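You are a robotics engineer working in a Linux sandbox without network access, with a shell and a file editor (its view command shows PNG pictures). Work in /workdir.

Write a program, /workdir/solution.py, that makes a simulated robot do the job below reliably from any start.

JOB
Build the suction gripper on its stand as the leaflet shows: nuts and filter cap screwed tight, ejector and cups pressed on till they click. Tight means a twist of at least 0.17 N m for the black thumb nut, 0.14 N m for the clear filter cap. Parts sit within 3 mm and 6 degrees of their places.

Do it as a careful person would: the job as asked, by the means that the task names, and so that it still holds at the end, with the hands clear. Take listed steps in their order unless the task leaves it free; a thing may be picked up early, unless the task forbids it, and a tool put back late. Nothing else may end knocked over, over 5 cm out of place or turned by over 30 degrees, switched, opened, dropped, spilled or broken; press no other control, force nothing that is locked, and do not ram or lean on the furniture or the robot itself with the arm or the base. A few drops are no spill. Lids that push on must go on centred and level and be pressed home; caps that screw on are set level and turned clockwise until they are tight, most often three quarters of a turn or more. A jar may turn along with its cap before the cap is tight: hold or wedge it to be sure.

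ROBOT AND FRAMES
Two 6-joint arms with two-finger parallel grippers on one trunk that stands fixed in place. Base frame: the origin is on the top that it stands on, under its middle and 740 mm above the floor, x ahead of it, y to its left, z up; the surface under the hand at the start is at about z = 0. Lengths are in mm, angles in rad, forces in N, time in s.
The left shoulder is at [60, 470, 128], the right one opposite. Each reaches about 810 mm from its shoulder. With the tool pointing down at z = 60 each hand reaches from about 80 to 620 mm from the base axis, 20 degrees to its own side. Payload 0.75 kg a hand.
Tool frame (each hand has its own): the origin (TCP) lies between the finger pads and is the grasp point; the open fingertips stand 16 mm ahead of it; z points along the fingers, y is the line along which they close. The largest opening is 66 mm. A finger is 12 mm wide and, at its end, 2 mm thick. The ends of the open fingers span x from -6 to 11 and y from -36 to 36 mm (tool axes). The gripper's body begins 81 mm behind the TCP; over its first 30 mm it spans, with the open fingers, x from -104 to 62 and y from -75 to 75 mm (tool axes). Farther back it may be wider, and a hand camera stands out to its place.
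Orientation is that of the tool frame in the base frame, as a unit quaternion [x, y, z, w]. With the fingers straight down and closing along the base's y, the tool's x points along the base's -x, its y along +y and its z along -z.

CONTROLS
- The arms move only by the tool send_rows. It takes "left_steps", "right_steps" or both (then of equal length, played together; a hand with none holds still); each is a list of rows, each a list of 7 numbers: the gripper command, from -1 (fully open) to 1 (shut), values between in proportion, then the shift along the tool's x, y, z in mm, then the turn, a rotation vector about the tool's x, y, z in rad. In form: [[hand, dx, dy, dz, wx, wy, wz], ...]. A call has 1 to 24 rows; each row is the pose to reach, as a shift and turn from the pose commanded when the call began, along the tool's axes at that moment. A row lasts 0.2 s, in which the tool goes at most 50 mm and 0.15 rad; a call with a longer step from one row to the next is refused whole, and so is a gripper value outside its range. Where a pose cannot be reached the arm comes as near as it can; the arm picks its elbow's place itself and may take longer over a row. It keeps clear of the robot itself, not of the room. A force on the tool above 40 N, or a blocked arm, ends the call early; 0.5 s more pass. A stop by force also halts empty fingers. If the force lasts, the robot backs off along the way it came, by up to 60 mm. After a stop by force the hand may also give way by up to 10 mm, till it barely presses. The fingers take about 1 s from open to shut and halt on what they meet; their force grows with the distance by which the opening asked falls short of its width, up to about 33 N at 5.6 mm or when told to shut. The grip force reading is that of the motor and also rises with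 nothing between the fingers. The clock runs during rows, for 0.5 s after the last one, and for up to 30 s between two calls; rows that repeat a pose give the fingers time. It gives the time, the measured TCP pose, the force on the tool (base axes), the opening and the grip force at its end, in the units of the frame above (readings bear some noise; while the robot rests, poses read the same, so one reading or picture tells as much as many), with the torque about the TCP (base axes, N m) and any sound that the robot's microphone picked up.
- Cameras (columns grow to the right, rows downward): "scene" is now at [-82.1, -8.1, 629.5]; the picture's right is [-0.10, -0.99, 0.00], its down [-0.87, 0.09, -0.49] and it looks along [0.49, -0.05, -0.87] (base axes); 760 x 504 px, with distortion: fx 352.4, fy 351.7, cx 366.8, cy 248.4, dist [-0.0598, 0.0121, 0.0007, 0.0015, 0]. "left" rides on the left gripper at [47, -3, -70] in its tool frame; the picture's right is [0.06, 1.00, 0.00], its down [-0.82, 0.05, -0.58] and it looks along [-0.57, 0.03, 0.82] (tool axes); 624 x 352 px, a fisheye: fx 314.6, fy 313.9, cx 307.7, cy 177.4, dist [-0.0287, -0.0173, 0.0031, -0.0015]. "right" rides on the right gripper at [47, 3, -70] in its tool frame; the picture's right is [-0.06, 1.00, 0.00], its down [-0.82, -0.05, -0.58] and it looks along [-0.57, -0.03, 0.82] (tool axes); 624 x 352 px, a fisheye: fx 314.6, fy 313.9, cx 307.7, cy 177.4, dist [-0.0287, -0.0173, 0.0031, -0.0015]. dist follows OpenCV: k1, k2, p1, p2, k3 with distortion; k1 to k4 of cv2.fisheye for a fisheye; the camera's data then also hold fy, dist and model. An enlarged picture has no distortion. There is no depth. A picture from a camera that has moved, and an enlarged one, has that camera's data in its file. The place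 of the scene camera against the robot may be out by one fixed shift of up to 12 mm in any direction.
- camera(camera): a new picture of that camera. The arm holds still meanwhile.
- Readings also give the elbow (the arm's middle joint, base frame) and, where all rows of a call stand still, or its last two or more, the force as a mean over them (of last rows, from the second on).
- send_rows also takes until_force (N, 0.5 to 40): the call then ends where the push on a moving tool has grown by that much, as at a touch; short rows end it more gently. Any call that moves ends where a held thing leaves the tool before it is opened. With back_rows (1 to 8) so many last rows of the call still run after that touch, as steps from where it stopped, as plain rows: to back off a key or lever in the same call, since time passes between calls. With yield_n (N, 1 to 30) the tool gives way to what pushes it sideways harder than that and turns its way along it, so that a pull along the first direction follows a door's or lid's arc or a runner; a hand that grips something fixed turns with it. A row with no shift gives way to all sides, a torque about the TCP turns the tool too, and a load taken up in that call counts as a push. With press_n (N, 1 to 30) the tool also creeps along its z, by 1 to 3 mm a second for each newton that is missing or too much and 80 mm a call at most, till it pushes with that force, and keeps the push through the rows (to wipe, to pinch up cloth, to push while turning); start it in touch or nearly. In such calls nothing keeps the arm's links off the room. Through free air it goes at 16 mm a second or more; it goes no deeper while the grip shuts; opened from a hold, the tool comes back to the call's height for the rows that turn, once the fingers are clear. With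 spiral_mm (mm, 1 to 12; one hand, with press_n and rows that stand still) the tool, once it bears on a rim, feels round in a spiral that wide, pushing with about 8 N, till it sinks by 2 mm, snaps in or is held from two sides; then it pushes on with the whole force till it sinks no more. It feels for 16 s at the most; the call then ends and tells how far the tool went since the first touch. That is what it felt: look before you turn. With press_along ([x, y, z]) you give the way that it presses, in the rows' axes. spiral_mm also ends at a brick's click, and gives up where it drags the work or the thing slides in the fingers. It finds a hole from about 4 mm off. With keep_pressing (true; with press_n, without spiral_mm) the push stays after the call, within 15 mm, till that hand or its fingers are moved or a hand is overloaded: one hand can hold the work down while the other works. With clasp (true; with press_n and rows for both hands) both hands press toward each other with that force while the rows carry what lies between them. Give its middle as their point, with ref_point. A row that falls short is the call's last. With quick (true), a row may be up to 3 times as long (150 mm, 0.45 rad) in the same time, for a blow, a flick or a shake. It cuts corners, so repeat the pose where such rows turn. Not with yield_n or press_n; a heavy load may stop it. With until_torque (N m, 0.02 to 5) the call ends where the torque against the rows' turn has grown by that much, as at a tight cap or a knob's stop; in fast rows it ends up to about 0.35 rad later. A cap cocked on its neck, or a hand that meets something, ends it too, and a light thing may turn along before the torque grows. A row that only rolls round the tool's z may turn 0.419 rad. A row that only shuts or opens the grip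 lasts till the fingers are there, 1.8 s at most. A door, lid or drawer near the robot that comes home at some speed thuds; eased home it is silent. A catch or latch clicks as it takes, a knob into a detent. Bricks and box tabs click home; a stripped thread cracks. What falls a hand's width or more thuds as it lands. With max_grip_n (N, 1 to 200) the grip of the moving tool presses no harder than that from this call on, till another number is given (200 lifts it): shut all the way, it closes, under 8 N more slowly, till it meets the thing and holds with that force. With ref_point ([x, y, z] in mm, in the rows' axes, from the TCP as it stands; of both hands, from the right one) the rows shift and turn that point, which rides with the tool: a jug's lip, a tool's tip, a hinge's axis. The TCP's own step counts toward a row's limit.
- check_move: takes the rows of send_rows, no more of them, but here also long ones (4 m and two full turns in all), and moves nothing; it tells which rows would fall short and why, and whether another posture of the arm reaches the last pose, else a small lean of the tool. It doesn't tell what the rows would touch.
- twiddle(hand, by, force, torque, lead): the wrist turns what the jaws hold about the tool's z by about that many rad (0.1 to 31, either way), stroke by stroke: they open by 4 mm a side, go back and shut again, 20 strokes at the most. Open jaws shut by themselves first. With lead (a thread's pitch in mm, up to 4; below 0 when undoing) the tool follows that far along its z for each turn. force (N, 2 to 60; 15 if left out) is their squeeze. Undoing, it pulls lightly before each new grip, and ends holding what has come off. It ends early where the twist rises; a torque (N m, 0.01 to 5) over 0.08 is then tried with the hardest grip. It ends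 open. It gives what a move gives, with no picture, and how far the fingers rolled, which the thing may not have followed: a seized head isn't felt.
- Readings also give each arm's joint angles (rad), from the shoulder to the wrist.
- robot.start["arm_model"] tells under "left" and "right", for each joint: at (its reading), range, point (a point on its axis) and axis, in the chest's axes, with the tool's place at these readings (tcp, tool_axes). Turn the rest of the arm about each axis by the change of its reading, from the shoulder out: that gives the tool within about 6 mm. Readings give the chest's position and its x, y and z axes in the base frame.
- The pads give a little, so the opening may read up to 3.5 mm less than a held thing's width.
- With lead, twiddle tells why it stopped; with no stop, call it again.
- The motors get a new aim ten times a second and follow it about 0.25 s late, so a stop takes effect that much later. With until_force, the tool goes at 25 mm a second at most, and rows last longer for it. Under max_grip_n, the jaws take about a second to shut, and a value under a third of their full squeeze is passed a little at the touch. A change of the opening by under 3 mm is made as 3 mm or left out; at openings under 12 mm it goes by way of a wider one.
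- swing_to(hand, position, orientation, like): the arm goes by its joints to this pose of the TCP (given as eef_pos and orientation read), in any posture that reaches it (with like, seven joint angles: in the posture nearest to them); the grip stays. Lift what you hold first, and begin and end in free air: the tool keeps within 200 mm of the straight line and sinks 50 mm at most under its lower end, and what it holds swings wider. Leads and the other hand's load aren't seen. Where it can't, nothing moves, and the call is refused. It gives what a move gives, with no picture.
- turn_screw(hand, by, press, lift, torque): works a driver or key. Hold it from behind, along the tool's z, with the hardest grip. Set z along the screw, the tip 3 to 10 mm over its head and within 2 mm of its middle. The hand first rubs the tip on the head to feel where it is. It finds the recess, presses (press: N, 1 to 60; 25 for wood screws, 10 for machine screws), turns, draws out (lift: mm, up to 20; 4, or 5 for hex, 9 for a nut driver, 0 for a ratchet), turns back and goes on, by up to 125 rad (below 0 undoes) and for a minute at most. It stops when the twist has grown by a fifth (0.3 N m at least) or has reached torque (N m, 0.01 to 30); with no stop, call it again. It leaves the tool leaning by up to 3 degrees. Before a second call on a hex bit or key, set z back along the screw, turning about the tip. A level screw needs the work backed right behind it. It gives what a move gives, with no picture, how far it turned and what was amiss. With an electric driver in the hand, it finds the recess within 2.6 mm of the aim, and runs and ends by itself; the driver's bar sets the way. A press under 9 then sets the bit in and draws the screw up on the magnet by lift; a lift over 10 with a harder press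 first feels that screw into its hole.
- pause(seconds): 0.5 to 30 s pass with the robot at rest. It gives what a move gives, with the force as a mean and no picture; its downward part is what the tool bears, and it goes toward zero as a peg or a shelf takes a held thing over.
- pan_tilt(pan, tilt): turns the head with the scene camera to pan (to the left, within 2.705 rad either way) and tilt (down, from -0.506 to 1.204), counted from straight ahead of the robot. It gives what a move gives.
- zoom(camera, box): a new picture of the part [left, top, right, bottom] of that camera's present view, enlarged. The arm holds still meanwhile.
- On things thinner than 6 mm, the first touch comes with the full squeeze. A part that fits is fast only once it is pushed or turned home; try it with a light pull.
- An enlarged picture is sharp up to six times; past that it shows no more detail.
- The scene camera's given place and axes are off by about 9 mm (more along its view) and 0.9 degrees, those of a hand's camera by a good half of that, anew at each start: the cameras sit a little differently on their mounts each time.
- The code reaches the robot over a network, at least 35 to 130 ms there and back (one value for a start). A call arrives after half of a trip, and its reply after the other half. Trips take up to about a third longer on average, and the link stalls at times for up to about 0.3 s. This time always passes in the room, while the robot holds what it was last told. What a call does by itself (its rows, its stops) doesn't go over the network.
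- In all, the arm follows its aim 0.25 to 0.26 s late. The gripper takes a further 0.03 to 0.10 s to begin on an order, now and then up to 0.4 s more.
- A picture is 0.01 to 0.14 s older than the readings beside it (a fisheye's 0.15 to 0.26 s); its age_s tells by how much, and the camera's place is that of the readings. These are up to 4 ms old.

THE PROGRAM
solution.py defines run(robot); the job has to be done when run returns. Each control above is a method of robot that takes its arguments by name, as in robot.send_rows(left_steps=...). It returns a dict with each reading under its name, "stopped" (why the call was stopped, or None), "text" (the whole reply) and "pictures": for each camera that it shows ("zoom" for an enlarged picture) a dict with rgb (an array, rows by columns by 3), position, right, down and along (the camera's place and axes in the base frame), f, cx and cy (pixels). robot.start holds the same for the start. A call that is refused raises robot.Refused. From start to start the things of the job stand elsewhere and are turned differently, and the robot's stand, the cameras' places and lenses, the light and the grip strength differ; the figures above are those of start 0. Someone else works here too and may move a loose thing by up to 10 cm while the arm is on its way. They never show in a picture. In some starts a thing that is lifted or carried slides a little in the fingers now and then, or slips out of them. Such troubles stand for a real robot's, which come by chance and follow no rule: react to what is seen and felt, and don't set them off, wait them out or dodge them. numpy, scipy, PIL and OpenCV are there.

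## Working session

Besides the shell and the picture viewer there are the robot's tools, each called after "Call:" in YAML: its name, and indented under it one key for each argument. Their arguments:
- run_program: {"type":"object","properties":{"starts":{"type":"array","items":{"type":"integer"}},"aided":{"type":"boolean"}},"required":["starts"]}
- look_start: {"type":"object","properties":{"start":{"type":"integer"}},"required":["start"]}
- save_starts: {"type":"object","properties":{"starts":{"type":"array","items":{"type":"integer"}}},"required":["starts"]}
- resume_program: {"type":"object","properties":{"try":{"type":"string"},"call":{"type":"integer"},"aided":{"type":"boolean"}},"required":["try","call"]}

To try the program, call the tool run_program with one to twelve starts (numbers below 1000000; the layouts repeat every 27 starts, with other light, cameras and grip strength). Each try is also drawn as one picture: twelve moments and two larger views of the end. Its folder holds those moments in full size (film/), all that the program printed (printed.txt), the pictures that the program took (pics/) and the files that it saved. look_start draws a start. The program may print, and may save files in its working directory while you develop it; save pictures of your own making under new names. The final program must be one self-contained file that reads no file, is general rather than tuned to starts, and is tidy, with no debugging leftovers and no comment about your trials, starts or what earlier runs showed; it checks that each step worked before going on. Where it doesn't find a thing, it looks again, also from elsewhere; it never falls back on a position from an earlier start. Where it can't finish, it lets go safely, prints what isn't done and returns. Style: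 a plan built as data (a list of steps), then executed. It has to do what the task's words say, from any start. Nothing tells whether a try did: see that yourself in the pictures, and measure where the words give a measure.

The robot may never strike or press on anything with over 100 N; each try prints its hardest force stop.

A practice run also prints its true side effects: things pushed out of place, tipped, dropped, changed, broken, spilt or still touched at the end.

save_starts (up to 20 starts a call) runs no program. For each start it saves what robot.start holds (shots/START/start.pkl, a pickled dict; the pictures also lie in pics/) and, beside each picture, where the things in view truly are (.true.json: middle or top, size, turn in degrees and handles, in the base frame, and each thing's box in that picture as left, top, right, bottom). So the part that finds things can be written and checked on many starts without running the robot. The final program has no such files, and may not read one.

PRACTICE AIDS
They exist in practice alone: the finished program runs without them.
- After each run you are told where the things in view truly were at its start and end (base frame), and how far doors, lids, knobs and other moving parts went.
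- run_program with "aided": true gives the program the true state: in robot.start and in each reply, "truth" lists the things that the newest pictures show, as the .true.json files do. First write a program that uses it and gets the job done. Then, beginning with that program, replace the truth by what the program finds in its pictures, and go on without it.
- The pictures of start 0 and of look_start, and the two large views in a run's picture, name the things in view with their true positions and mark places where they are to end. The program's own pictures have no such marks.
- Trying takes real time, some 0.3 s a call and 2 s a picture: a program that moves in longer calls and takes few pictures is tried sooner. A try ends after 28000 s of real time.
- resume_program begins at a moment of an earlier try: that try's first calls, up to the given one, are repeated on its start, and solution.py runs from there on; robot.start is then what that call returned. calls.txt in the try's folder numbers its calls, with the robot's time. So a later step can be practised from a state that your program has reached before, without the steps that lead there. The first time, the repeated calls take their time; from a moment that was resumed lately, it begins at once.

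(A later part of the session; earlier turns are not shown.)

```bash
cd /workdir && ls && wc -l src/* && cat build.sh final.sh && cat src/60_plan.py
```

```text
build.sh
exp
final.sh
pics
runs
shots
solution.py
src
start0
tools
    18 src/00_head.py
    92 src/10_geometry.py
   198 src/20_solids.py
    79 src/25_drawings.py
   305 src/30_views.py
   296 src/35_things.py
   321 src/40_arm.py
   210 src/45_grips.py
   337 src/50_cell.py
   279 src/60_plan.py
   101 src/dev.py
    42 src/kin0.py
  2278 total
#!/bin/bash
# build.sh [run step]  -> development solution.py
cd /workdir
{ for f in src/[0-9][0-9]_*.py; do cat $f; echo; echo; done; if [ -n "$1" ]; then echo "_RESUME = ('$1', $2, ${3:-0})"; else echo "_RESUME = None"; fi; cat src/dev.py; cat ${EXTRA:-/dev/null}; } > solution.py
python3 -c "import ast;ast.parse(open('/workdir/solution.py').read())" && python3 -m pyflakes solution.py 2>/dev/null | head
#!/bin/bash
# the finished solution.py: no harness, no development lines
cd /workdir
python3 - <<'P'
import glob,re
parts=[]
for f in sorted(glob.glob('src/[0-9][0-9]_*.py')):
    parts.append(''.join(l for l in open(f) if '#DEV' not in l).rstrip('\n')+'\n')
open('solution.py','w').write('\n\n'.join(parts))
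P
python3 tools/unused.py; wc solution.py; awk 'length>120{print FILENAME":"FNR": "length}' solution.py; grep -n "_DEV\|note(\|show(" solution.py
# ---------------------------------------------------------------- the steps

# A seat: the part, its place in the manifold's frame, its height over that place at the first touch, the greatest
# height at which it has entered, the hardest push that it may need, whether it clicks, and the twist that it needs.
Seat = collections.namedtuple("Seat", "part place depth entered push clicks twist", defaults=[0, False, 0.0])
SEATS = {
    "manifold": [Seat("manifold", (0, 0, 0), 15, 6.0)],
    "plunger": [Seat("plunger", (x, y, 8), 12, 7.5) for x, y in PLUNGER_PLACES],
    "keeper": [Seat("keeper", (-43, 0, 23), 40, 4.0)],
    "nut": [Seat("nut", (x, y, 31), 15, 10.5, twist=0.17) for x, y in STUD_PLACES],
    "filter": [Seat("filter", (*BOSS_PLACE, 28), 12, 6.0, 32)],
    "cap": [Seat("cap", (*BOSS_PLACE, 20), 30, 9.0, twist=0.14)],
    "ejector": [Seat("ejector", (59, 0, 12), 8, 10.0, 36, True)],
    "cup": [Seat("cup", (x, y, 54), 9, 8.3, 36, True) for x, y in sorted(PLUNGER_PLACES)]}
FOOTPRINT = (135, 60)
ASIDES = ((0, 0), (0, 0), (1.3, 0), (-1.3, 0), (0, 1.3), (0, -1.3))
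TOLERANCE, PRESSING_LEAN, TWIST_RESERVE, TRIAL_LIFT = 3.0, 4 * DEGREE, 0.11, 10.0
ATTEMPTS, STROKES = 8, 16


class Builder(Cell):
    """The steps of the leaflet."""

    def __init__(self, robot):
        super().__init__(robot)
        self.seated, self.begun, self.done = {}, set(), set()

    def base(self):
        """The thing that the next part goes on."""
        return self.seated.get(SEATS["manifold"][0]) or self.bench.named("stand")[0]

    def pose_of(self, seat):
        base = self.base()
        return base.pose @ shift(*seat.place) @ shift(z=STAND_TOP * (base.kind.name == "stand"))

    def miss(self, seat, part):
        """Shift and turn from the seat to the part."""
        return gap(part.pose, part.kind.like(self.pose_of(seat), part.pose))

    def in_the_way(self, things):
        back = inverse(self.base().pose)
        return [thing for thing in things if (np.abs(apply(back, thing.skin)[:, :2]) < FOOTPRINT).all(1).any()]

    def guesses(self, seat):
        """How a part may sit in its seat, if it has slipped out of the fingers there."""
        if seat not in self.begun or seat in self.seated:
            return []
        return [Thing(KINDS[seat.part], raised(self.pose_of(seat), seat.depth * share)) for share in (0, 0.4, 0.8)]

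    def prepare(self):
        """Map the bench and learn the arms' errors."""
        self.survey()
        for arm in reversed(self.arms):
            self.calibrate(arm)
        if not self.bench.named("stand"):
            self.search(KINDS["stand"])
        self.base().fitted = True

    def plan_move(self, things, seat, direct=True):
        return best_move(self.bench, self.arms, things, self.pose_of(seat), seat.depth, self.failures, direct)

    def set_aside(self, things):
        """Move the handiest of these small parts to a bare place. Returns False if none can be taken."""
        moves = [self.plan_move([thing], SEATS[thing.kind.name][0], direct=False) for thing in things]
        move = min(moves, key=lambda move: move.cost, default=None)
        if move is None or np.isinf(move.cost):
            return False
        if self.pick(move):
            self.lift_off(move.arm, HOVER)
            self.set_down(move.arm, move.destination)
        return True

    def clear_stand(self):
        """Set aside the small parts that lie where the assembly will cover them."""
        for _ in range(2 * ATTEMPTS):
            if not self.set_aside(self.in_the_way(thing for thing in self.bench.things if thing.kind.small)):
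                break

    def put(self, seat):
        """Bring a part to its seat, by way of the bench if it has to be turned or passed to the other hand."""
        if self.bench.lacks(KINDS[seat.part]):
            self.search(KINDS[seat.part], self.guesses(seat))
        for _ in range(ATTEMPTS):
            if seat in self.seated:
                return
            things = self.in_the_way(self.bench.loose(seat.part)) or self.bench.loose(seat.part)
            move = self.plan_move(things, seat)
            if np.isinf(move.cost) and self.set_aside(self.bench.beside(things)) or not self.pick(move):
                continue
            if self.has_entered(seat, move.thing) and self.finish(move.arm, seat):
                return
            self.lift_off(move.arm, HOVER)
            if move.final:
                return self.insert(move.arm, seat, move.destination)
            self.set_down(move.arm, move.destination)
        raise Trouble(f"the {seat.part} didn't get to its seat")

    def insert(self, arm, seat, planned):
        """Line the held part up and fit it; if it catches, lift it and try again a little aside."""
        self.travel(arm, raised(planned @ inverse(arm.hold), seat.depth + 30))
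        self.begun.add(seat)
        for attempt, aside in enumerate(ASIDES):
            heights = (seat.depth + 10, seat.depth + 5)[attempt > 0:]
            self.line_up(arm, self.pose_of(seat) @ shift(*aside), [self.base()], heights)
            if self.finish(arm, seat):
                return
            self.lift_off(arm, seat.depth + 12 - self.miss(seat, arm.part)[2])
            if attempt % 2:
                arm.sketch = None
        raise Trouble(f"the {seat.part} doesn't go into its seat")

    def finish(self, arm, seat):
        """Lower the held part into its seat, push it home and let go. If it catches, hold on and return False."""
        if arm.part.kind.soft:
            arm.set_opening(0, max_grip_n=FULL_GRIP)
        for _ in range(4):
            arm.lower(self.miss(seat, arm.part)[2])
            self.sight(arm)
            if arm.clicked or self.miss(seat, arm.part)[2] < seat.entered or not arm.feel_round():
                break
        if not (arm.clicked or self.has_entered(seat, arm.part)) or (seat.push and not self.push_home(arm, seat)):
            return False
        self.release(arm, seat)
        return True

    def sight(self, arm):
        """Look where the held part is. Returns whether the picture shows both it and the work as they should be."""
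        view = arm.look(CLOSE)
        seen = [self.localise(arm, view, [self.base()]), self.measure(arm, view)]
        note('  seen', arm.part.kind.name, deg6(self.miss(_DEV['seat'], arm.part)), true(arm.part, self.base()))  #DEV
        return all(seen)

    def lift_off(self, arm, height):
        """Rise with the held part; off the assembly only a little at first, to see that the part comes free."""
        part, start, rest = arm.part, arm.pose(), arm.pose() @ arm.hold
        if self.seated and self.in_the_way([part]):
            arm.rise(TRIAL_LIFT, 3)
            lifted = (arm.pose() @ arm.hold)[2, 3]
            seen = self.sight(arm)
            note('  trial lift', lifted - rest[2, 3], 'lag', lifted - part.pose[2, 3], seen)  #DEV
            if not seen or part.pose[2, 3] < lifted - 0.4 * TRIAL_LIFT:
                arm.lower(lifted - rest[2, 3] - STEP)
                self.let_go(arm, rest)
                raise Trouble(f"the {part.kind.name} doesn't come free")
        arm.rise(start[2, 3] + height - arm.pose()[2, 3], 9)

    def has_entered(self, seat, part):
        """Whether the part is so deep in its seat as to be guided by it; one that clicks has to stand square on it."""
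        miss = self.miss(seat, part)
        room, lean = (TOLERANCE, PRESSING_LEAN) if seat.clicks else (8.0, 15 * DEGREE)
        return norm(miss[:2]) < room and -7 < miss[2] < seat.entered and norm(miss[3:5]) < lean

    def push_home(self, arm, seat):
        """Push the held part harder and harder, unless it slides off. Returns whether it has gone home."""
        start, (astray, too_deep) = arm.pose(), (3, -1) if seat.clicks else (5, 4)
        arm.call("pause", seconds=0.5)
        for force in range(8, seat.push + 1, 4):
            moved = gap(arm.pose(), start)
            if arm.clicked or norm(moved[:2]) > astray or -moved[2] > seat.depth + too_deep:
                break
            arm.press(force)
        arm.press(0)
        if not arm.clicked:
            self.sight(arm)
        return arm.clicked or (not seat.clicks and self.has_entered(seat, arm.part))

    def release(self, arm, seat):
        """Let go of the part; unless it is pressed fast, see that it stays in its seat."""
        part, home = arm.part, arm.part.kind.like(self.pose_of(seat), arm.part.pose)
        height = np.clip(self.miss(seat, part)[2], 0, seat.entered) * (seat.twist > 0)
        if seat.push:
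            part.fitted, self.seated[seat] = True, part
        self.let_go(arm, raised(home, height))
        if not seat.push:
            view, turn = arm.look(CLOSE), 40 / part.shape.radius
            self.localise(arm, view, [self.base()])
            seen = self.refind(view, part, [(1, 1, 2, turn, turn, turn), (2, 2, 4, 2 * turn, 2 * turn, turn)])
            miss, highest = self.miss(seat, part), seat.entered if seat.twist else TOLERANCE
            note('  seated', seat.part, deg6(miss), true(part, self.base()))  #DEV
            if not seen or norm(miss[:2]) > TOLERANCE + 1 or miss[2] > highest + 1:
                raise Trouble(f"the {seat.part} didn't stay in its seat")
            part.pose, part.fitted, self.seated[seat] = raised(home, miss[2] * (seat.twist > 0)), True, part

    def tighten(self, seat):
        """Screw a part down, stroke by stroke, till the wrist bears a good deal more than the twist that it needs."""
        part, hold = self.seated[seat], HOLDS[seat.part][0]
        grasp = frame(FINGERS_DOWN, np.add(hold.point, UP * (hold.depth + 2)))
        arm, first, last = best_stroke(self.bench.relief([part]), self.arms, self.pose_of(seat) @ grasp, hold.width)
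        wanted, arm.grip = seat.twist + TWIST_RESERVE, grip_for(hold.width + 9)
        self.travel(arm, raised(rolled(arm, part.pose @ grasp, first), 45))
        self.localise(arm, arm.look(WIDE), [self.base()])
        for _ in range(STROKES):
            self.close_round(arm, seat, rolled(arm, part.pose @ grasp, first), hold.width)
            twist = arm.screw(last, wanted)
            arm.set_opening(hold.width + 9)
            view = arm.look(CLOSE)
            self.localise(arm, view, [self.base()])
            self.refind(view, part, [(1, 1, 3, 1, 1, 1)])
            height = float(np.clip(self.miss(seat, part)[2], 0, seat.entered))
            note('  height', self.miss(seat, part)[2], true(part, self.base()))  #DEV
            part.pose = raised(self.pose_of(seat), height)
            if twist > seat.twist and height > TOLERANCE + 1:
                arm.unscrew(first, last)
            elif twist >= wanted:
                return self.withdraw(arm)
            elif twist > seat.twist:
                wanted = max(wanted - 0.03, seat.twist + 0.04)
            arm.roll(first - arm.aim[5])
            self.localise(arm, arm.look(CLOSE), [self.base()])
        raise Trouble(f"the {seat.part} doesn't get tight")

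    def close_round(self, arm, seat, tool, width):
        """Shut the fingers on the part in this seat, from this tool pose; if it is gone, it has to be put again."""
        note('  off', deg6(gap(arm.pose(), tool)))  #DEV
        if norm(gap(arm.pose(), tool) * [1, 1, 0.8, 40, 40, 0]) > 3.5:
            clear = self.seated[seat].skin[:, 2].max() - tool[2, 3] + FINGERTIPS + 4
            for height in (clear + 8, clear):
                arm.settle(raised(tool, height))
                self.localise(arm, arm.look(CLOSE), [self.base()])
            arm.glide(tool, 4)
            if norm(gap(arm.pose(), tool)[:3]) > 7:
                raise Trouble(f"the fingers didn't get round the {seat.part}")
        arm.set_opening(0, max_grip_n=FULL_GRIP)
        if arm.opening < width - 8:
            self.seated.pop(seat).lost = True
            self.done = {step for step in self.done if step.seat != seat}
        if abs(arm.opening - width + 1) > 2.5:
            arm.set_opening(width + 9)
            raise Trouble(f"the fingers didn't close on the {seat.part} as they should")

    def clear_hands(self):
        for arm in self.arms:
            self.withdraw(arm)
            self.park(arm)


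# ---------------------------------------------------------------- the plan

Step = collections.namedtuple("Step", "words action seat", defaults=[None])
PLAN = [
    Step("map the bench", Builder.prepare),
    Step("clear the stand", Builder.clear_stand),
    Step("set the manifold on the stand", Builder.put, SEATS["manifold"][0]),
    *[Step(f"put in plunger {k}", Builder.put, seat) for k, seat in enumerate(SEATS["plunger"], 1)],
    Step("lay on the keeper plate", Builder.put, SEATS["keeper"][0]),
    *[Step(f"set on nut {k}", Builder.put, seat) for k, seat in enumerate(SEATS["nut"], 1)],
    *[Step(f"screw nut {k} tight", Builder.tighten, seat) for k, seat in enumerate(SEATS["nut"], 1)],
    Step("put on the filter", Builder.put, SEATS["filter"][0]),
    Step("set on the filter cap", Builder.put, SEATS["cap"][0]),
    Step("screw the filter cap tight", Builder.tighten, SEATS["cap"][0]),
    Step("press in the ejector", Builder.put, SEATS["ejector"][0]),
    *[Step(f"press on cup {k}", Builder.put, seat) for k, seat in enumerate(SEATS["cup"], 1)],
    Step("take the hands clear", Builder.clear_hands),
]


def run(robot):
    """Always take the first step that isn't done; after trouble, put things in order before going on."""
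    builder, setbacks, troubled = Builder(robot), collections.Counter(), False
    resume(builder)  #DEV
    while left := [step for step in PLAN if step not in builder.done]:
        step = left[0]
        if setbacks[step] == ATTEMPTS:
            builder.stand_down()
            print("Not done:", "; ".join(step.words for step in left))
            return
        try:
            if troubled:
                builder.recover(builder.guesses(step.seat))
            checkpoint(builder, PLAN.index(step)); _DEV['seat'] = step.seat; note('STEP', PLAN.index(step), step.words)  #DEV
            step.action(builder, *([step.seat] if step.seat else []))
            builder.done.add(step)
            troubled = False
        except (Trouble, robot.Refused, ValueError) as trouble:
            print(f"{step.words}: {trouble}")
            note('TROUBLE', trouble, '' if isinstance(trouble, Trouble) else _tb.format_exc())  #DEV
            setbacks[step] += 1
            troubled = True
    print("The suction gripper is built.")
```

```bash
cd /workdir && cat src/50_cell.py src/dev.py
```

```text
# ---------------------------------------------------------------- looking and handling

HEAD_TILT = 1.15
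STAND_OFFS = ((20, 110, 0.0), (20, 150, 1.5), (110, 130, 2.5))
PARKS = {"left": frame(FINGERS_DOWN, (380, 430, 250)), "right": frame(FINGERS_DOWN, (380, -400, 250))}
VANTAGES = {"left": ((250, 250, 130, 0), (250, 120, 140, -60), (250, 60, 140, -120)),
            "right": ((250, -300, 130, 0), (250, -120, 140, 60), (230, -60, 130, 120))}


class Cell:
    """The robot at its bench: what it knows, and the skills that the steps are made of."""

    def __init__(self, robot):
        self.robot, self.bench = robot, Bench()
        self.arms = [Arm(robot, name) for name in SHOULDERS]
        self.head, self.failures, self.last_place = None, [], SHARED_SPOT

    def travel(self, arm, pose):
        """Bring the tool to a true pose by a clear way; the other arm makes room first."""
        for other in self.arms:
            if other is not arm and self.off_park(other) > 60:
                self.park(other)
        self.move(arm, pose)

    def move(self, arm, pose):
        if norm(gap(pose, arm.pose()) * [1, 1, 1, 100, 100, 100]) > 120:
            arm.fix = np.eye(4)
        corners = route(self.bench.relief([arm.part]), arm, arm.joints, pose)
        arm.bear_for(raised(pose, -25))
        reply = arm.come_down(corners, 28 if arm.part else 40)
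        note('  move', arm.name, 'cost', _DEV['cost'], pose[:3, 3].round(), deg6(gap(arm.pose(), pose)))  #DEV
        if reply["stopped"] or norm(arm.pose()[:3, 3] - pose[:3, 3]) > 30:
            raise Trouble(f"the {arm.name} arm fell short: {reply['stopped']}")

    def park(self, arm):
        self.move(arm, PARKS[arm.name])

    @staticmethod
    def off_park(arm):
        return norm(gap(arm.pose(), PARKS[arm.name])[:3])

    def head_picture(self):
        """The whole bench, stitched from enlargements of the head camera's view."""
        lens = self.robot.start["pictures"]["scene"]
        size = np.array(lens["rgb"].shape[1::-1])
        tile, centre = np.round(0.68 * lens["f"] * size / size[0]), np.array([lens["cx"], lens["cy"]])
        pictures = []
        for middle in itertools.product((-0.53, 0.05, 0.62), (-0.31, -0.02, 0.26)):
            corner = np.clip(np.round(centre + lens["f"] * np.array(middle) - tile / 2), 0, size - tile)
            box = np.r_[corner, corner + tile].astype(int).tolist()
            pictures.append(self.robot.zoom(camera="scene", box=box)["pictures"]["zoom"])
        return stitched(pictures)

    def survey(self, hints=()):
        """Park the arms and bring the map up to date with the head camera; hints are things that may be there."""
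        bench = self.bench
        for arm in self.arms:
            if self.off_park(arm) > 30:
                self.park(arm)
        if self.head is None:
            self.robot.pan_tilt(pan=0.0, tilt=HEAD_TILT)
            view = self.first_sight(self.head_picture())
        else:
            view = View(self.head_picture(), *self.head)
        bench.update(view, hints)
        note('survey', [(t.kind.name, round(t.score, 2), t.middle.round().tolist()) for t in bench.things if not t.fitted])  #DEV
        show(view, bench.bodies(), 'survey')  #DEV
        return view

    def first_sight(self, picture):
        """Find where the head camera truly is, from the arms' bases and the large things on the bench."""
        bench, bases = self.bench, self.bench.fixtures[:2]
        balance = View(picture, np.eye(4)).white_balance()
        view = View(picture, camera_pose(picture), balance)
        locate(view, bases, view, stiffness((11, 11, 14, 0.7, 0.7, 0.7)))
        bench.trace(view)
        bench.find(view, [kind for kind in KINDS.values() if not kind.small])
        for reaches in ((6, 4, 2), (4, 2)):
            free = {body: tied(body, (20, 20, 0.05, 0.02, 0.02, 3)) for body in bench.landmarks()}
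            fit([view], bench.landmarks() + bases, free | {view: stiffness((12, 12, 12, 1, 1, 1))}, reaches=reaches)
        bench.trace(view)
        for keeper in bench.named("keeper"):
            bench.fixtures.append(Body(KEEPER_REST, raised(keeper.pose, -keeper.kind.lift)))
        for stand in bench.named("stand"):
            stand.fitted = True
        self.head = view.pose, balance
        return view

    def calibrate(self, arm):
        """Learn the arm's errors from pictures of the bench taken in several postures."""
        arm.grip, mounted, sightings = -1.0, False, 0
        for x, y, z, yaw in VANTAGES[arm.name]:
            self.travel(arm, frame(rot_z(yaw * DEGREE) @ FINGERS_DOWN, (x, y, z)))
            mounted = mounted or arm.calibrate()
            sightings += mounted and self.localise(arm, arm.look(WIDE))
        if sightings < 2:
            raise Trouble(f"the {arm.name} hand's camera couldn't be placed")

    def localise(self, arm, view, anchors=()):
        """Correct the arm's pose by the large things in the picture, above all by the anchors."""
        others, fingers, fix = self.bench.bodies([arm.part]), view.riders, arm.fix
        guess = view.pose  #DEV
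        arm.fix = np.eye(4)
        view.pose = arm.pose() @ arm.mount
        if arm.part:
            view.riders = [*fingers, Body(arm.part.shape, inverse(arm.mount) @ arm.hold)]
        loose = [body for body in self.bench.landmarks() if body in others and body not in anchors
                 and view.holds(view.project(apply(body.pose, body.shape.dots)), -60).mean() > 0.1]
        result = 0.0
        if loose or anchors:
            information = np.linalg.inv(arm.camera_doubt()[1])
            result, information = locate(view, [*anchors, *loose], view, information, others, loose)
        note('  localise', result, ''.join(b.kind.name[0] for b in (*anchors, *loose)), deg6(gap(view.pose @ inverse(arm.mount), arm.pose())))  #DEV
        if result > FAIR_SCORE:
            arm.learn(view.pose, information)
        else:
            arm.fix = fix
        view.pose, view.riders = arm.pose() @ arm.mount, fingers
        if arm.part:
            arm.part.pose = arm.pose() @ arm.hold
        return result > FAIR_SCORE

    def refind(self, view, thing, spreads):
        """Fit a thing that is about where it is thought to be. Returns whether it is there."""
        start = thing.pose
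        thing.score = pursue(view, thing, spreads, np.eye(3), self.bench.bodies(), FAIR_SCORE)
        thing.pose = thing.kind.like(thing.pose, start) if thing.score > POOR_SCORE else start
        note('  refind', thing.kind.name, _DEV['tries'], np.r_[thing.middle - apply(start, thing.shape.middle), deg6(gap(thing.pose, start))[3:]], true(thing))  #DEV
        show(view, [b for b in self.bench.bodies() if b is thing or norm(b.middle - thing.middle) < 200], thing.kind.name)  #DEV
        return thing.score > POOR_SCORE

    def spot(self, view, thing):
        """Find a loose thing again; where it isn't clearly as it was, try all the ways in which it may rest."""
        turn, start = 140 / thing.shape.radius, thing.pose
        self.refind(view, thing, [(2.5, 2.5, 0.8, turn / 8, turn / 8, turn), (6, 6, 1.2, turn / 8, turn / 8, 2 * turn)])
        known, reach = self.bench.bodies([thing]), thing.shape.radius + 30
        for rare in (False, True):
            steady = thing.kind.steady(thing.pose)
            if thing.score < (FAIR_SCORE if rare else GOOD_SCORE) or not steady:
                rivals = self.bench.candidates(view, thing.kind, known, thing.middle, reach, rare)
                if rare:
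                    rivals.append(leaning := Thing(thing.kind, start))
                    leaning.score = pursue(view, leaning, [thing.kind.leaning], np.eye(3), known, 0) - 0.08
                for rival in rivals:
                    if rival.score > max(thing.score + 0.06 * steady, FAIR_SCORE):
                        note('  rival', rival.score, rival.middle - thing.middle, angle_between(rival.pose[:3, 2], thing.pose[:3, 2]), true(rival))  #DEV
                        thing.pose, thing.score = thing.kind.like(rival.pose, start), rival.score
        if thing.score < POOR_SCORE:
            thing.lost = True
            self.bench.mistrust(thing)
            raise Trouble(f"the {thing.kind.name} isn't where it was")

    def measure(self, arm, view):
        """Find how the part sits in the fingers: follow its sketch, or else fit its drawing and sketch it anew.

        Returns whether it was seen.
        """
        part, tool, turn = arm.part, arm.pose(), 40 / arm.part.shape.radius
        spreads = [(1.2, 0.4, 1.2, turn / 3, turn, turn / 3), (3, 0.4, 3, turn / 3, 2 * turn, turn / 3),
                   (4, 0.6, 4, turn / 2, 8 * turn, turn / 2)]
        if arm.sketch and abs(arm.opening - arm.sketched_at) < 1.5:
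            trace, best = Body(arm.sketch, part.pose), arm.sketch.score
            unmoved = score(view, trace)
            result = pursue(view, trace, spreads, tool[:3, :3], (), 0.88 * best)
            if result > 0.72 * best:
                was = part.pose  #DEV
                if result > unmoved + 0.05 * best:
                    part.pose, arm.hold = trace.pose, inverse(tool) @ trace.pose
                note('  follow', part.kind.name, unmoved / best, np.array(_DEV['tries']) / best * 100, deg6(gap(part.pose, was)) if part.pose is not was else '', arm.opening)  #DEV
                show(view, [b for b in self.bench.bodies() if norm(b.middle - part.middle) < 200], 'held')  #DEV
                return True
            note('  sketch lost', unmoved / best, np.array(_DEV['tries']) / best * 100)  #DEV
        across, others = arm.hold[1, :3], self.bench.bodies([part])
        squashed = part.kind.soft and arm.opening < 0.85 * np.ptp(part.shape.skin @ across)
        bodies = [Body(shape, part.pose) for shape in [part.shape] + [Squashed(part.shape, across)] * bool(squashed)]
        results = [pursue(view, body, spreads, tool[:3, :3], others, FAIR_SCORE) for body in bodies]
        body, seen = bodies[np.argmax(results)], max(results) > POOR_SCORE
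        was = part.pose  #DEV
        body.pose = part.pose = part.kind.like(body.pose, part.pose) if seen else part.pose
        note('  held', part.kind.name, np.array(results) * 100, np.r_[part.middle - apply(was, part.shape.middle), deg6(gap(part.pose, was))[3:]], true(part))  #DEV
        show(view, [b for b in self.bench.bodies() if norm(b.middle - part.middle) < 200], part.kind.name)  #DEV
        arm.hold, arm.sketch, arm.sketched_at = inverse(tool) @ part.pose, Sketch(view, body), arm.opening
        return seen

    def pick(self, move):
        """Grip the thing as planned. Returns False, with nothing gripped, if it lies otherwise than was thought."""
        arm, thing = move.arm, move.thing
        note(' plan', arm.name, thing.kind.name, move.cost, thing.middle.round(), 'final' if move.final else move.destination[:3, 3].round(), 'w', move.hold.width, 'tilts', [round(np.degrees(np.arccos(-(p @ move.grip)[2, 2].clip(-1, 1)))) for p in (thing.pose, move.destination)])  #DEV
        if np.isinf(move.cost):
            thing.lost = True
            raise Trouble(f"there is no way to get hold of the {thing.kind.name}")
        planned = thing.pose @ move.grip
        opening = best_opening(self.bench.relief([thing]), planned, move.hold.width)
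        arm.grip = grip_for(opening)
        try:
            self.travel(arm, raised(planned, HOVER))
        except NoWay:
            self.failures.append(planned)
            return False
        height = min(thing.skin[:, 2].max() - planned[2, 3] + FINGERTIPS + 9, 42)
        for attempt in range(4):
            view = arm.look(CLOSE if attempt else WIDE)
            if not attempt:
                self.localise(arm, view)
            self.spot(view, thing)
            tool = thing.pose @ move.grip
            if norm(gap(tool, planned) * [1, 1, 1, 30, 30, 30]) > 6 + 3 * attempt:
                return False
            if attempt and norm(gap(tool, arm.pose())[:2]) < 1.5:
                break
            arm.settle(raised(tool, height), within=1.0)
        arm.glide(tool)
        note('  at grip', deg6(gap(arm.pose(), tool)))  #DEV
        arm.set_opening(0, max_grip_n=SOFT_GRIP if thing.kind.soft else FULL_GRIP)
        note('  shut', arm.opening, deg6(gap(arm.pose(), tool)))  #DEV
        if not -(8 if thing.kind.soft else 4) < arm.opening - move.hold.width < 4:
            self.failures.append(planned)
            self.bench.mistrust(thing)
            arm.set_opening(opening)
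            raise Trouble(f"the fingers didn't close on the {thing.kind.name} as they should")
        arm.take(thing, move.hold.point, move.grip[:3, 1])
        self.measure(arm, arm.look(CLOSE))
        return True

    def let_go(self, arm, rest):
        """Open the fingers as far as there is room and rise, leaving the part to rest at this pose."""
        part, arm.part = arm.part, None
        part.pose = rest
        arm.set_opening(best_opening(self.bench.relief([part]), arm.pose(), arm.opening + 1.5))
        arm.rise(HOVER, 10)

    def set_down(self, arm, destination):
        """Put the held part on the bench at this pose, and see how it has come to rest."""
        part = arm.part
        self.travel(arm, raised(destination @ inverse(arm.hold), 35))
        self.localise(arm, arm.look(WIDE))
        self.measure(arm, arm.look(CLOSE))
        arm.settle(raised(part.kind.like(destination, part.pose) @ inverse(arm.hold), 8), within=2.0)
        arm.lower((arm.pose() @ arm.hold)[2, 3] - destination[2, 3])
        pose = arm.pose() @ arm.hold
        self.let_go(arm, frame(part.kind.like(destination, pose)[:3, :3], np.r_[pose[:2, 3], destination[2, 3]]))
        self.spot(arm.look(CLOSE), part)

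    def put_aside(self, arm):
        """Put the held part back, or down on a bare place if that suits the hand better."""
        part, relief = arm.part, self.bench.relief([arm.part])
        spins = [frame(rot_z(2 * np.pi * k / part.kind.folds)) for k in range(part.kind.folds)]
        rests = part.kind.rests if part.kind.small else []
        poses = [pose @ spin for pose in relay_poses(self.bench, relief, part.kind, rests) for spin in spins]
        poses = np.array(poses + [part.origin] * bool(not poses or part.origin[2, 3] < STAND_TOP))
        costs = tool_costs(relief, [arm], poses @ inverse(arm.hold), np.full(len(poses), arm.opening))[0]
        self.set_down(arm, poses[costs.argmin()])

    def withdraw(self, arm):
        """Rise straight up till the hand is clear of the work; empty fingers open a little first."""
        if arm.pose()[2, 3] < 130:
            if not arm.part and arm.grip > grip_for(arm.opening - 3):
                arm.set_opening(arm.opening + 12)
            pose = arm.pose()
            rises = [rise for rise in (155 - pose[2, 3], 45, 25) if in_range(arm.solve(raised(pose, rise)))]
            if rises:
                arm.rise(rises[0])

    def recover(self, hints=()):
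        """Empty the hands, and look at the whole bench again."""
        self.last_place = max(self.arms, key=self.off_park).pose()[:2, 3]
        for arm in self.arms:
            self.withdraw(arm)
            if arm.part:
                self.put_aside(arm)
        self.survey(hints)

    def stand_down(self):
        """Empty the hands and park them; a part for which no place is found is set down where it is."""
        with contextlib.suppress(Trouble, self.robot.Refused, ValueError):
            self.recover()
        for arm in self.arms:
            with contextlib.suppress(Trouble, self.robot.Refused):
                if arm.part:
                    arm.lower(arm.part.skin[:, 2].min())
                    self.let_go(arm, arm.pose() @ arm.hold)

    def hover(self, spot):
        """Bring an open hand's camera over this spot. Returns its arm, or None if neither gets there and back."""
        relief = self.bench.relief()
        ways = np.array([(yaw * DEGREE, *way) for yaw in range(0, 360, 30) for way in STAND_OFFS])
        tools = np.array([shift(*spot[:2], z) @ frame(rot_z(yaw) @ FINGERS_DOWN) @ shift(x) for yaw, x, z, _ in ways])
        costs = 3 * tool_costs(relief, self.arms, tools, np.full(len(tools), 52.0), headroom=0)
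        side, best = np.unravel_index((costs + np.cos(ways[:, 0]) / 2 + ways[:, 3]).argmin(), costs.shape)
        if costs.min() < 8:
            with contextlib.suppress(NoWay):
                arm = self.arms[side]
                arm.grip = -1.0
                route(relief, arm, arm.solve(tools[best]), PARKS[arm.name])
                self.travel(arm, tools[best])
                return arm
        return None

    def search(self, kind, hints=()):
        """Look for one more thing of this kind with the hand cameras: at each lead, and near the last trouble.

        If none is left to go on with, look all over the bench.
        """
        bench, known, visited = self.bench, len(self.bench.named(kind.name)), []
        grid = list(level_grid((260, 0, 0), 480, 160).reshape(-1, 3))
        grid.sort(key=lambda spot: norm(spot[:2] - self.last_place))
        while len(bench.named(kind.name)) == known and len(visited) < (5 if bench.loose(kind.name) else 50):
            leads = [lead.middle for lead in sorted(bench.leads, key=bench.credit, reverse=True) if lead.kind is kind]
            spots = [spot for spot in leads + grid
                     if bench.inset(spot) > 15 and all(norm((spot - other)[:2]) > 50 for other in visited)]
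            if not spots:
                break
            visited.append(spots[0])
            note('  search', spots[0].round(), len(leads))  #DEV
            if arm := self.hover(spots[0]):
                self.localise(arm, wide := arm.look(WIDE))
                for view in (arm.look(CLOSE), wide):
                    bench.find(view, [kind], hints, middle=spots[0], reach=160)
                    show(view, bench.bodies(), 'search%d' % view.f)  #DEV
        if not bench.loose(kind.name):
            raise Trouble(f"no {kind.name} is to be seen")

    def line_up(self, arm, seat, anchors, heights):
        """Bring the held part straight over its seat, at each of these heights in turn."""
        part = arm.part
        for attempt in range(len(heights) + 3):
            view = arm.look(CLOSE)
            self.localise(arm, view, anchors)
            self.measure(arm, view)
            home = part.kind.like(seat, part.pose)
            miss = gap(part.pose, home)
            note('  line up', deg6(miss), true(part, anchors[0]))  #DEV
            if norm(miss[3:]) > 20 * DEGREE:
                raise Trouble(f"the {part.kind.name} has turned in the fingers")
            if attempt >= len(heights) and norm(miss * np.r_[1, 1, 0, [part.shape.radius / 2] * 3]) < 1.1:
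                break
            arm.settle(raised(home @ inverse(arm.hold), heights[min(attempt, len(heights) - 1)]))
# ---- development harness
import pickle as _pickle, time as _time, traceback as _tb, os as _os, json as _json
cv2.setNumThreads(1)
np.set_printoptions(linewidth=220, suppress=True, precision=1)
class Recorder:
    def __init__(s, robot):
        s._r = robot; s.start = robot.start; s.Refused = robot.Refused; s.n = 0; s.t = 0; s.truth = None
        s._f = open('rec.pkl', 'wb'); _pickle.dump(robot.start, s._f)
    def __getattr__(s, name):
        def call(**kw):
            s.n += 1
            r = getattr(s._r, name)(**kw); s.t = r.get('time', s.t); s.truth = r.get('truth', s.truth)
            d = dict(r); d['pictures'] = {k: {a: b for a, b in v.items() if a != 'rgb'} for k, v in r['pictures'].items()}
            _pickle.dump((s.n, name, kw, d), s._f); s._f.flush()
            if r.get('stopped'): note('STOPPED', name, r['stopped'])
            extra = [l for l in r['text'].split('\n') if l and not l.startswith(('time', 'left_', 'right_', 'chest', 'head', 'left joints', 'right joints'))]
            if extra and name not in ('zoom', 'camera'): note('TEXT', name, ' / '.join(extra)[:600])
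            return r
        return call
_DEV = {}
def note(*a):
    if 'log' not in _DEV: _DEV['log'] = open('log.txt', 'w')
    R = _DEV.get('robot')
    print('[%d %.0fs c%.0f]' % (R.n, R.t, _time.process_time()) if R else '', *[('%.2f' % x if isinstance(x, (float, np.floating)) else x) for x in a], file=_DEV['log'], flush=True)
def show(view, bodies, tag):
    im = np.clip(view.rgb[:, :, ::-1], 0, 255).astype(np.uint8).copy()
    for b in bodies:
        P, uv, n, pt = view.edges(b, bodies, 9.0)
        if not len(P): continue
        pl, st = view.steps_across(uv, n, 3); ok = ((np.abs(pl) < 1.2) & (st > 0)).any(1)
        for u, o in zip(uv, ok): cv2.circle(im, tuple((u * 16).astype(int)), 16, (0, 255, 0) if o else (255, 0, 255), -1, cv2.LINE_AA, 4)
    _os.makedirs('dbg', exist_ok=True); n = _DEV['robot'].n
    cv2.putText(im, '%d %s' % (n, tag), (5, 22), 0, 0.7, (0, 255, 255), 2)
    cv2.imwrite('dbg/%04d_%s.jpg' % (n, tag.replace(' ', '_')), im)
    with open('views.pkl', 'ab') as f: _pickle.dump((n, tag, view.pose, [(r.pose) for r in view.riders], [(b.kind.name, b.pose) for b in bodies if isinstance(b, Thing)]), f)
def _plain(a): return {k: (v.__dict__ if isinstance(v, Sketch) else v) for k, v in a.__dict__.items() if k not in ('robot', 'part')}
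def deg6(g): return np.asarray(g) * [1, 1, 1, 57.3, 57.3, 57.3]
def checkpoint(builder, number):
    B = builder.bench; R = _DEV['robot']
    st = dict(step=number, call=R.n, time=R.t, pictures={k: v for k, v in R.start['pictures'].items()} if number == 0 else None, head=builder.head, low=B.low, high=B.high,
              rests=[b.pose for b in B.fixtures[3:]], things=[(t.kind.name, t.pose, t.fitted, t.score) for t in B.things],
              seated=[(tuple(s)[:2], B.things.index(t)) for s, t in builder.seated.items() if t in B.things],
              arms=[_plain(a) for a in builder.arms])
    if _DEV.get('pictures') and st['pictures'] is None and not _DEV.get('saved'): st['pictures'] = _DEV['pictures']
    _DEV['saved'] = True
    with open('states.pkl', 'ab') as f: _pickle.dump(st, f)
def resume(builder):
    _DEV['builder'] = builder
    if not _RESUME: return 0
    run, step, call = _RESUME; f = open('/workdir/runs/%s/states.pkl' % run, 'rb'); S = []
    while True:
        try: S.append(_pickle.load(f))
        except EOFError: break
    st = [s for s in S if s['step'] == step and s['call'] >= call][0]; B = builder.bench
    _DEV['robot'].n = st['call']
    builder.head, B.low, B.high = st['head'], st['low'], st['high']
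    B.fixtures += [Body(KEEPER_REST, p) for p in st['rests']]
    for n, p, fitted, sc in st['things']:
        t = Thing(KINDS[n], p); t.fitted, t.score = fitted, sc; B.things.append(t)
    seats = [s.seat for s in PLAN if s.seat]; builder.done = set(PLAN[:step]); builder.begun = {s.seat for s in PLAN[:step] if s.seat}
    for (name, place), k in st['seated']:
        builder.seated[min((s for s in seats if s.part == name), key=lambda s: norm(np.subtract(s.place, place)))] = B.things[k]
    for a, d in zip(builder.arms, st['arms']):
        a.__dict__.update(d); a.sketch = None; was = a.joints; a.read(_DEV['now']); a.aim = a.joints
        note('resumed', a.name, deg6(gap(a.pose(), a.pose(was))))
    return step
_run = run
def run(robot):
    _DEV['robot'] = R = Recorder(robot)
    if _RESUME:
        _DEV['now'] = robot.start
        _DEV['pictures'] = _pickle.load(open('/workdir/runs/%s/states.pkl' % _RESUME[0], 'rb'))['pictures']
        R.start = _pickle.load(open('/workdir/runs/%s/rec.pkl' % _RESUME[0], 'rb')); R.start['pictures'] = _DEV['pictures']
    try: _run(R)
    except Exception: note(_tb.format_exc()); print(_tb.format_exc()[-150:])
def _snapshot(builder, arm):
    B = builder.bench
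    return dict(call=_DEV['robot'].n, arm=arm.name, head=builder.head, low=B.low, high=B.high, rests=[b.pose for b in B.fixtures[3:]],
                things=[(t.kind.name, t.pose, t.fitted, t.score) for t in B.things], held=B.things.index(arm.part) if arm.part in B.things else None,
                arms=[_plain(a) for a in builder.arms])
_look = Arm.look
def _look_and_dump(arm, trim):
    view = _look(arm, trim)
    if 'builder' in _DEV:
        with open('looks.pkl', 'ab') as f: _pickle.dump(_snapshot(_DEV['builder'], arm), f)
    return view
Arm.look = _look_and_dump
def true(thing, base=None):
    """the true middle less the believed one (against the base's, if given), and the true tilt"""
    T = _DEV['robot'].truth or []
    def near(t):
        c = [x for x in T if t.kind.name in x['name'].split() and 'holder' not in x['name'] and not (t.kind.name == 'filter' and 'cap' in x['name'])]
        return min(c, key=lambda x: norm(x['centre'] - t.middle)) if c else None
    x = near(thing)
    if x is None: return ''
    d = x['centre'] - thing.middle
    if base is not None:
        b = near(base) or _DEV.get(base.kind.name)
        if b is None: return ''
        _DEV[base.kind.name] = b; d = d - (b['centre'] - base.middle) * [1, 1, 0]
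    return 'TRUE%+.1f,%+.1f,%+.1f/t%d~%d' % (*d, x['tilt'], np.degrees(np.arccos(np.clip(thing.pose[2, 2], -1, 1))))
```

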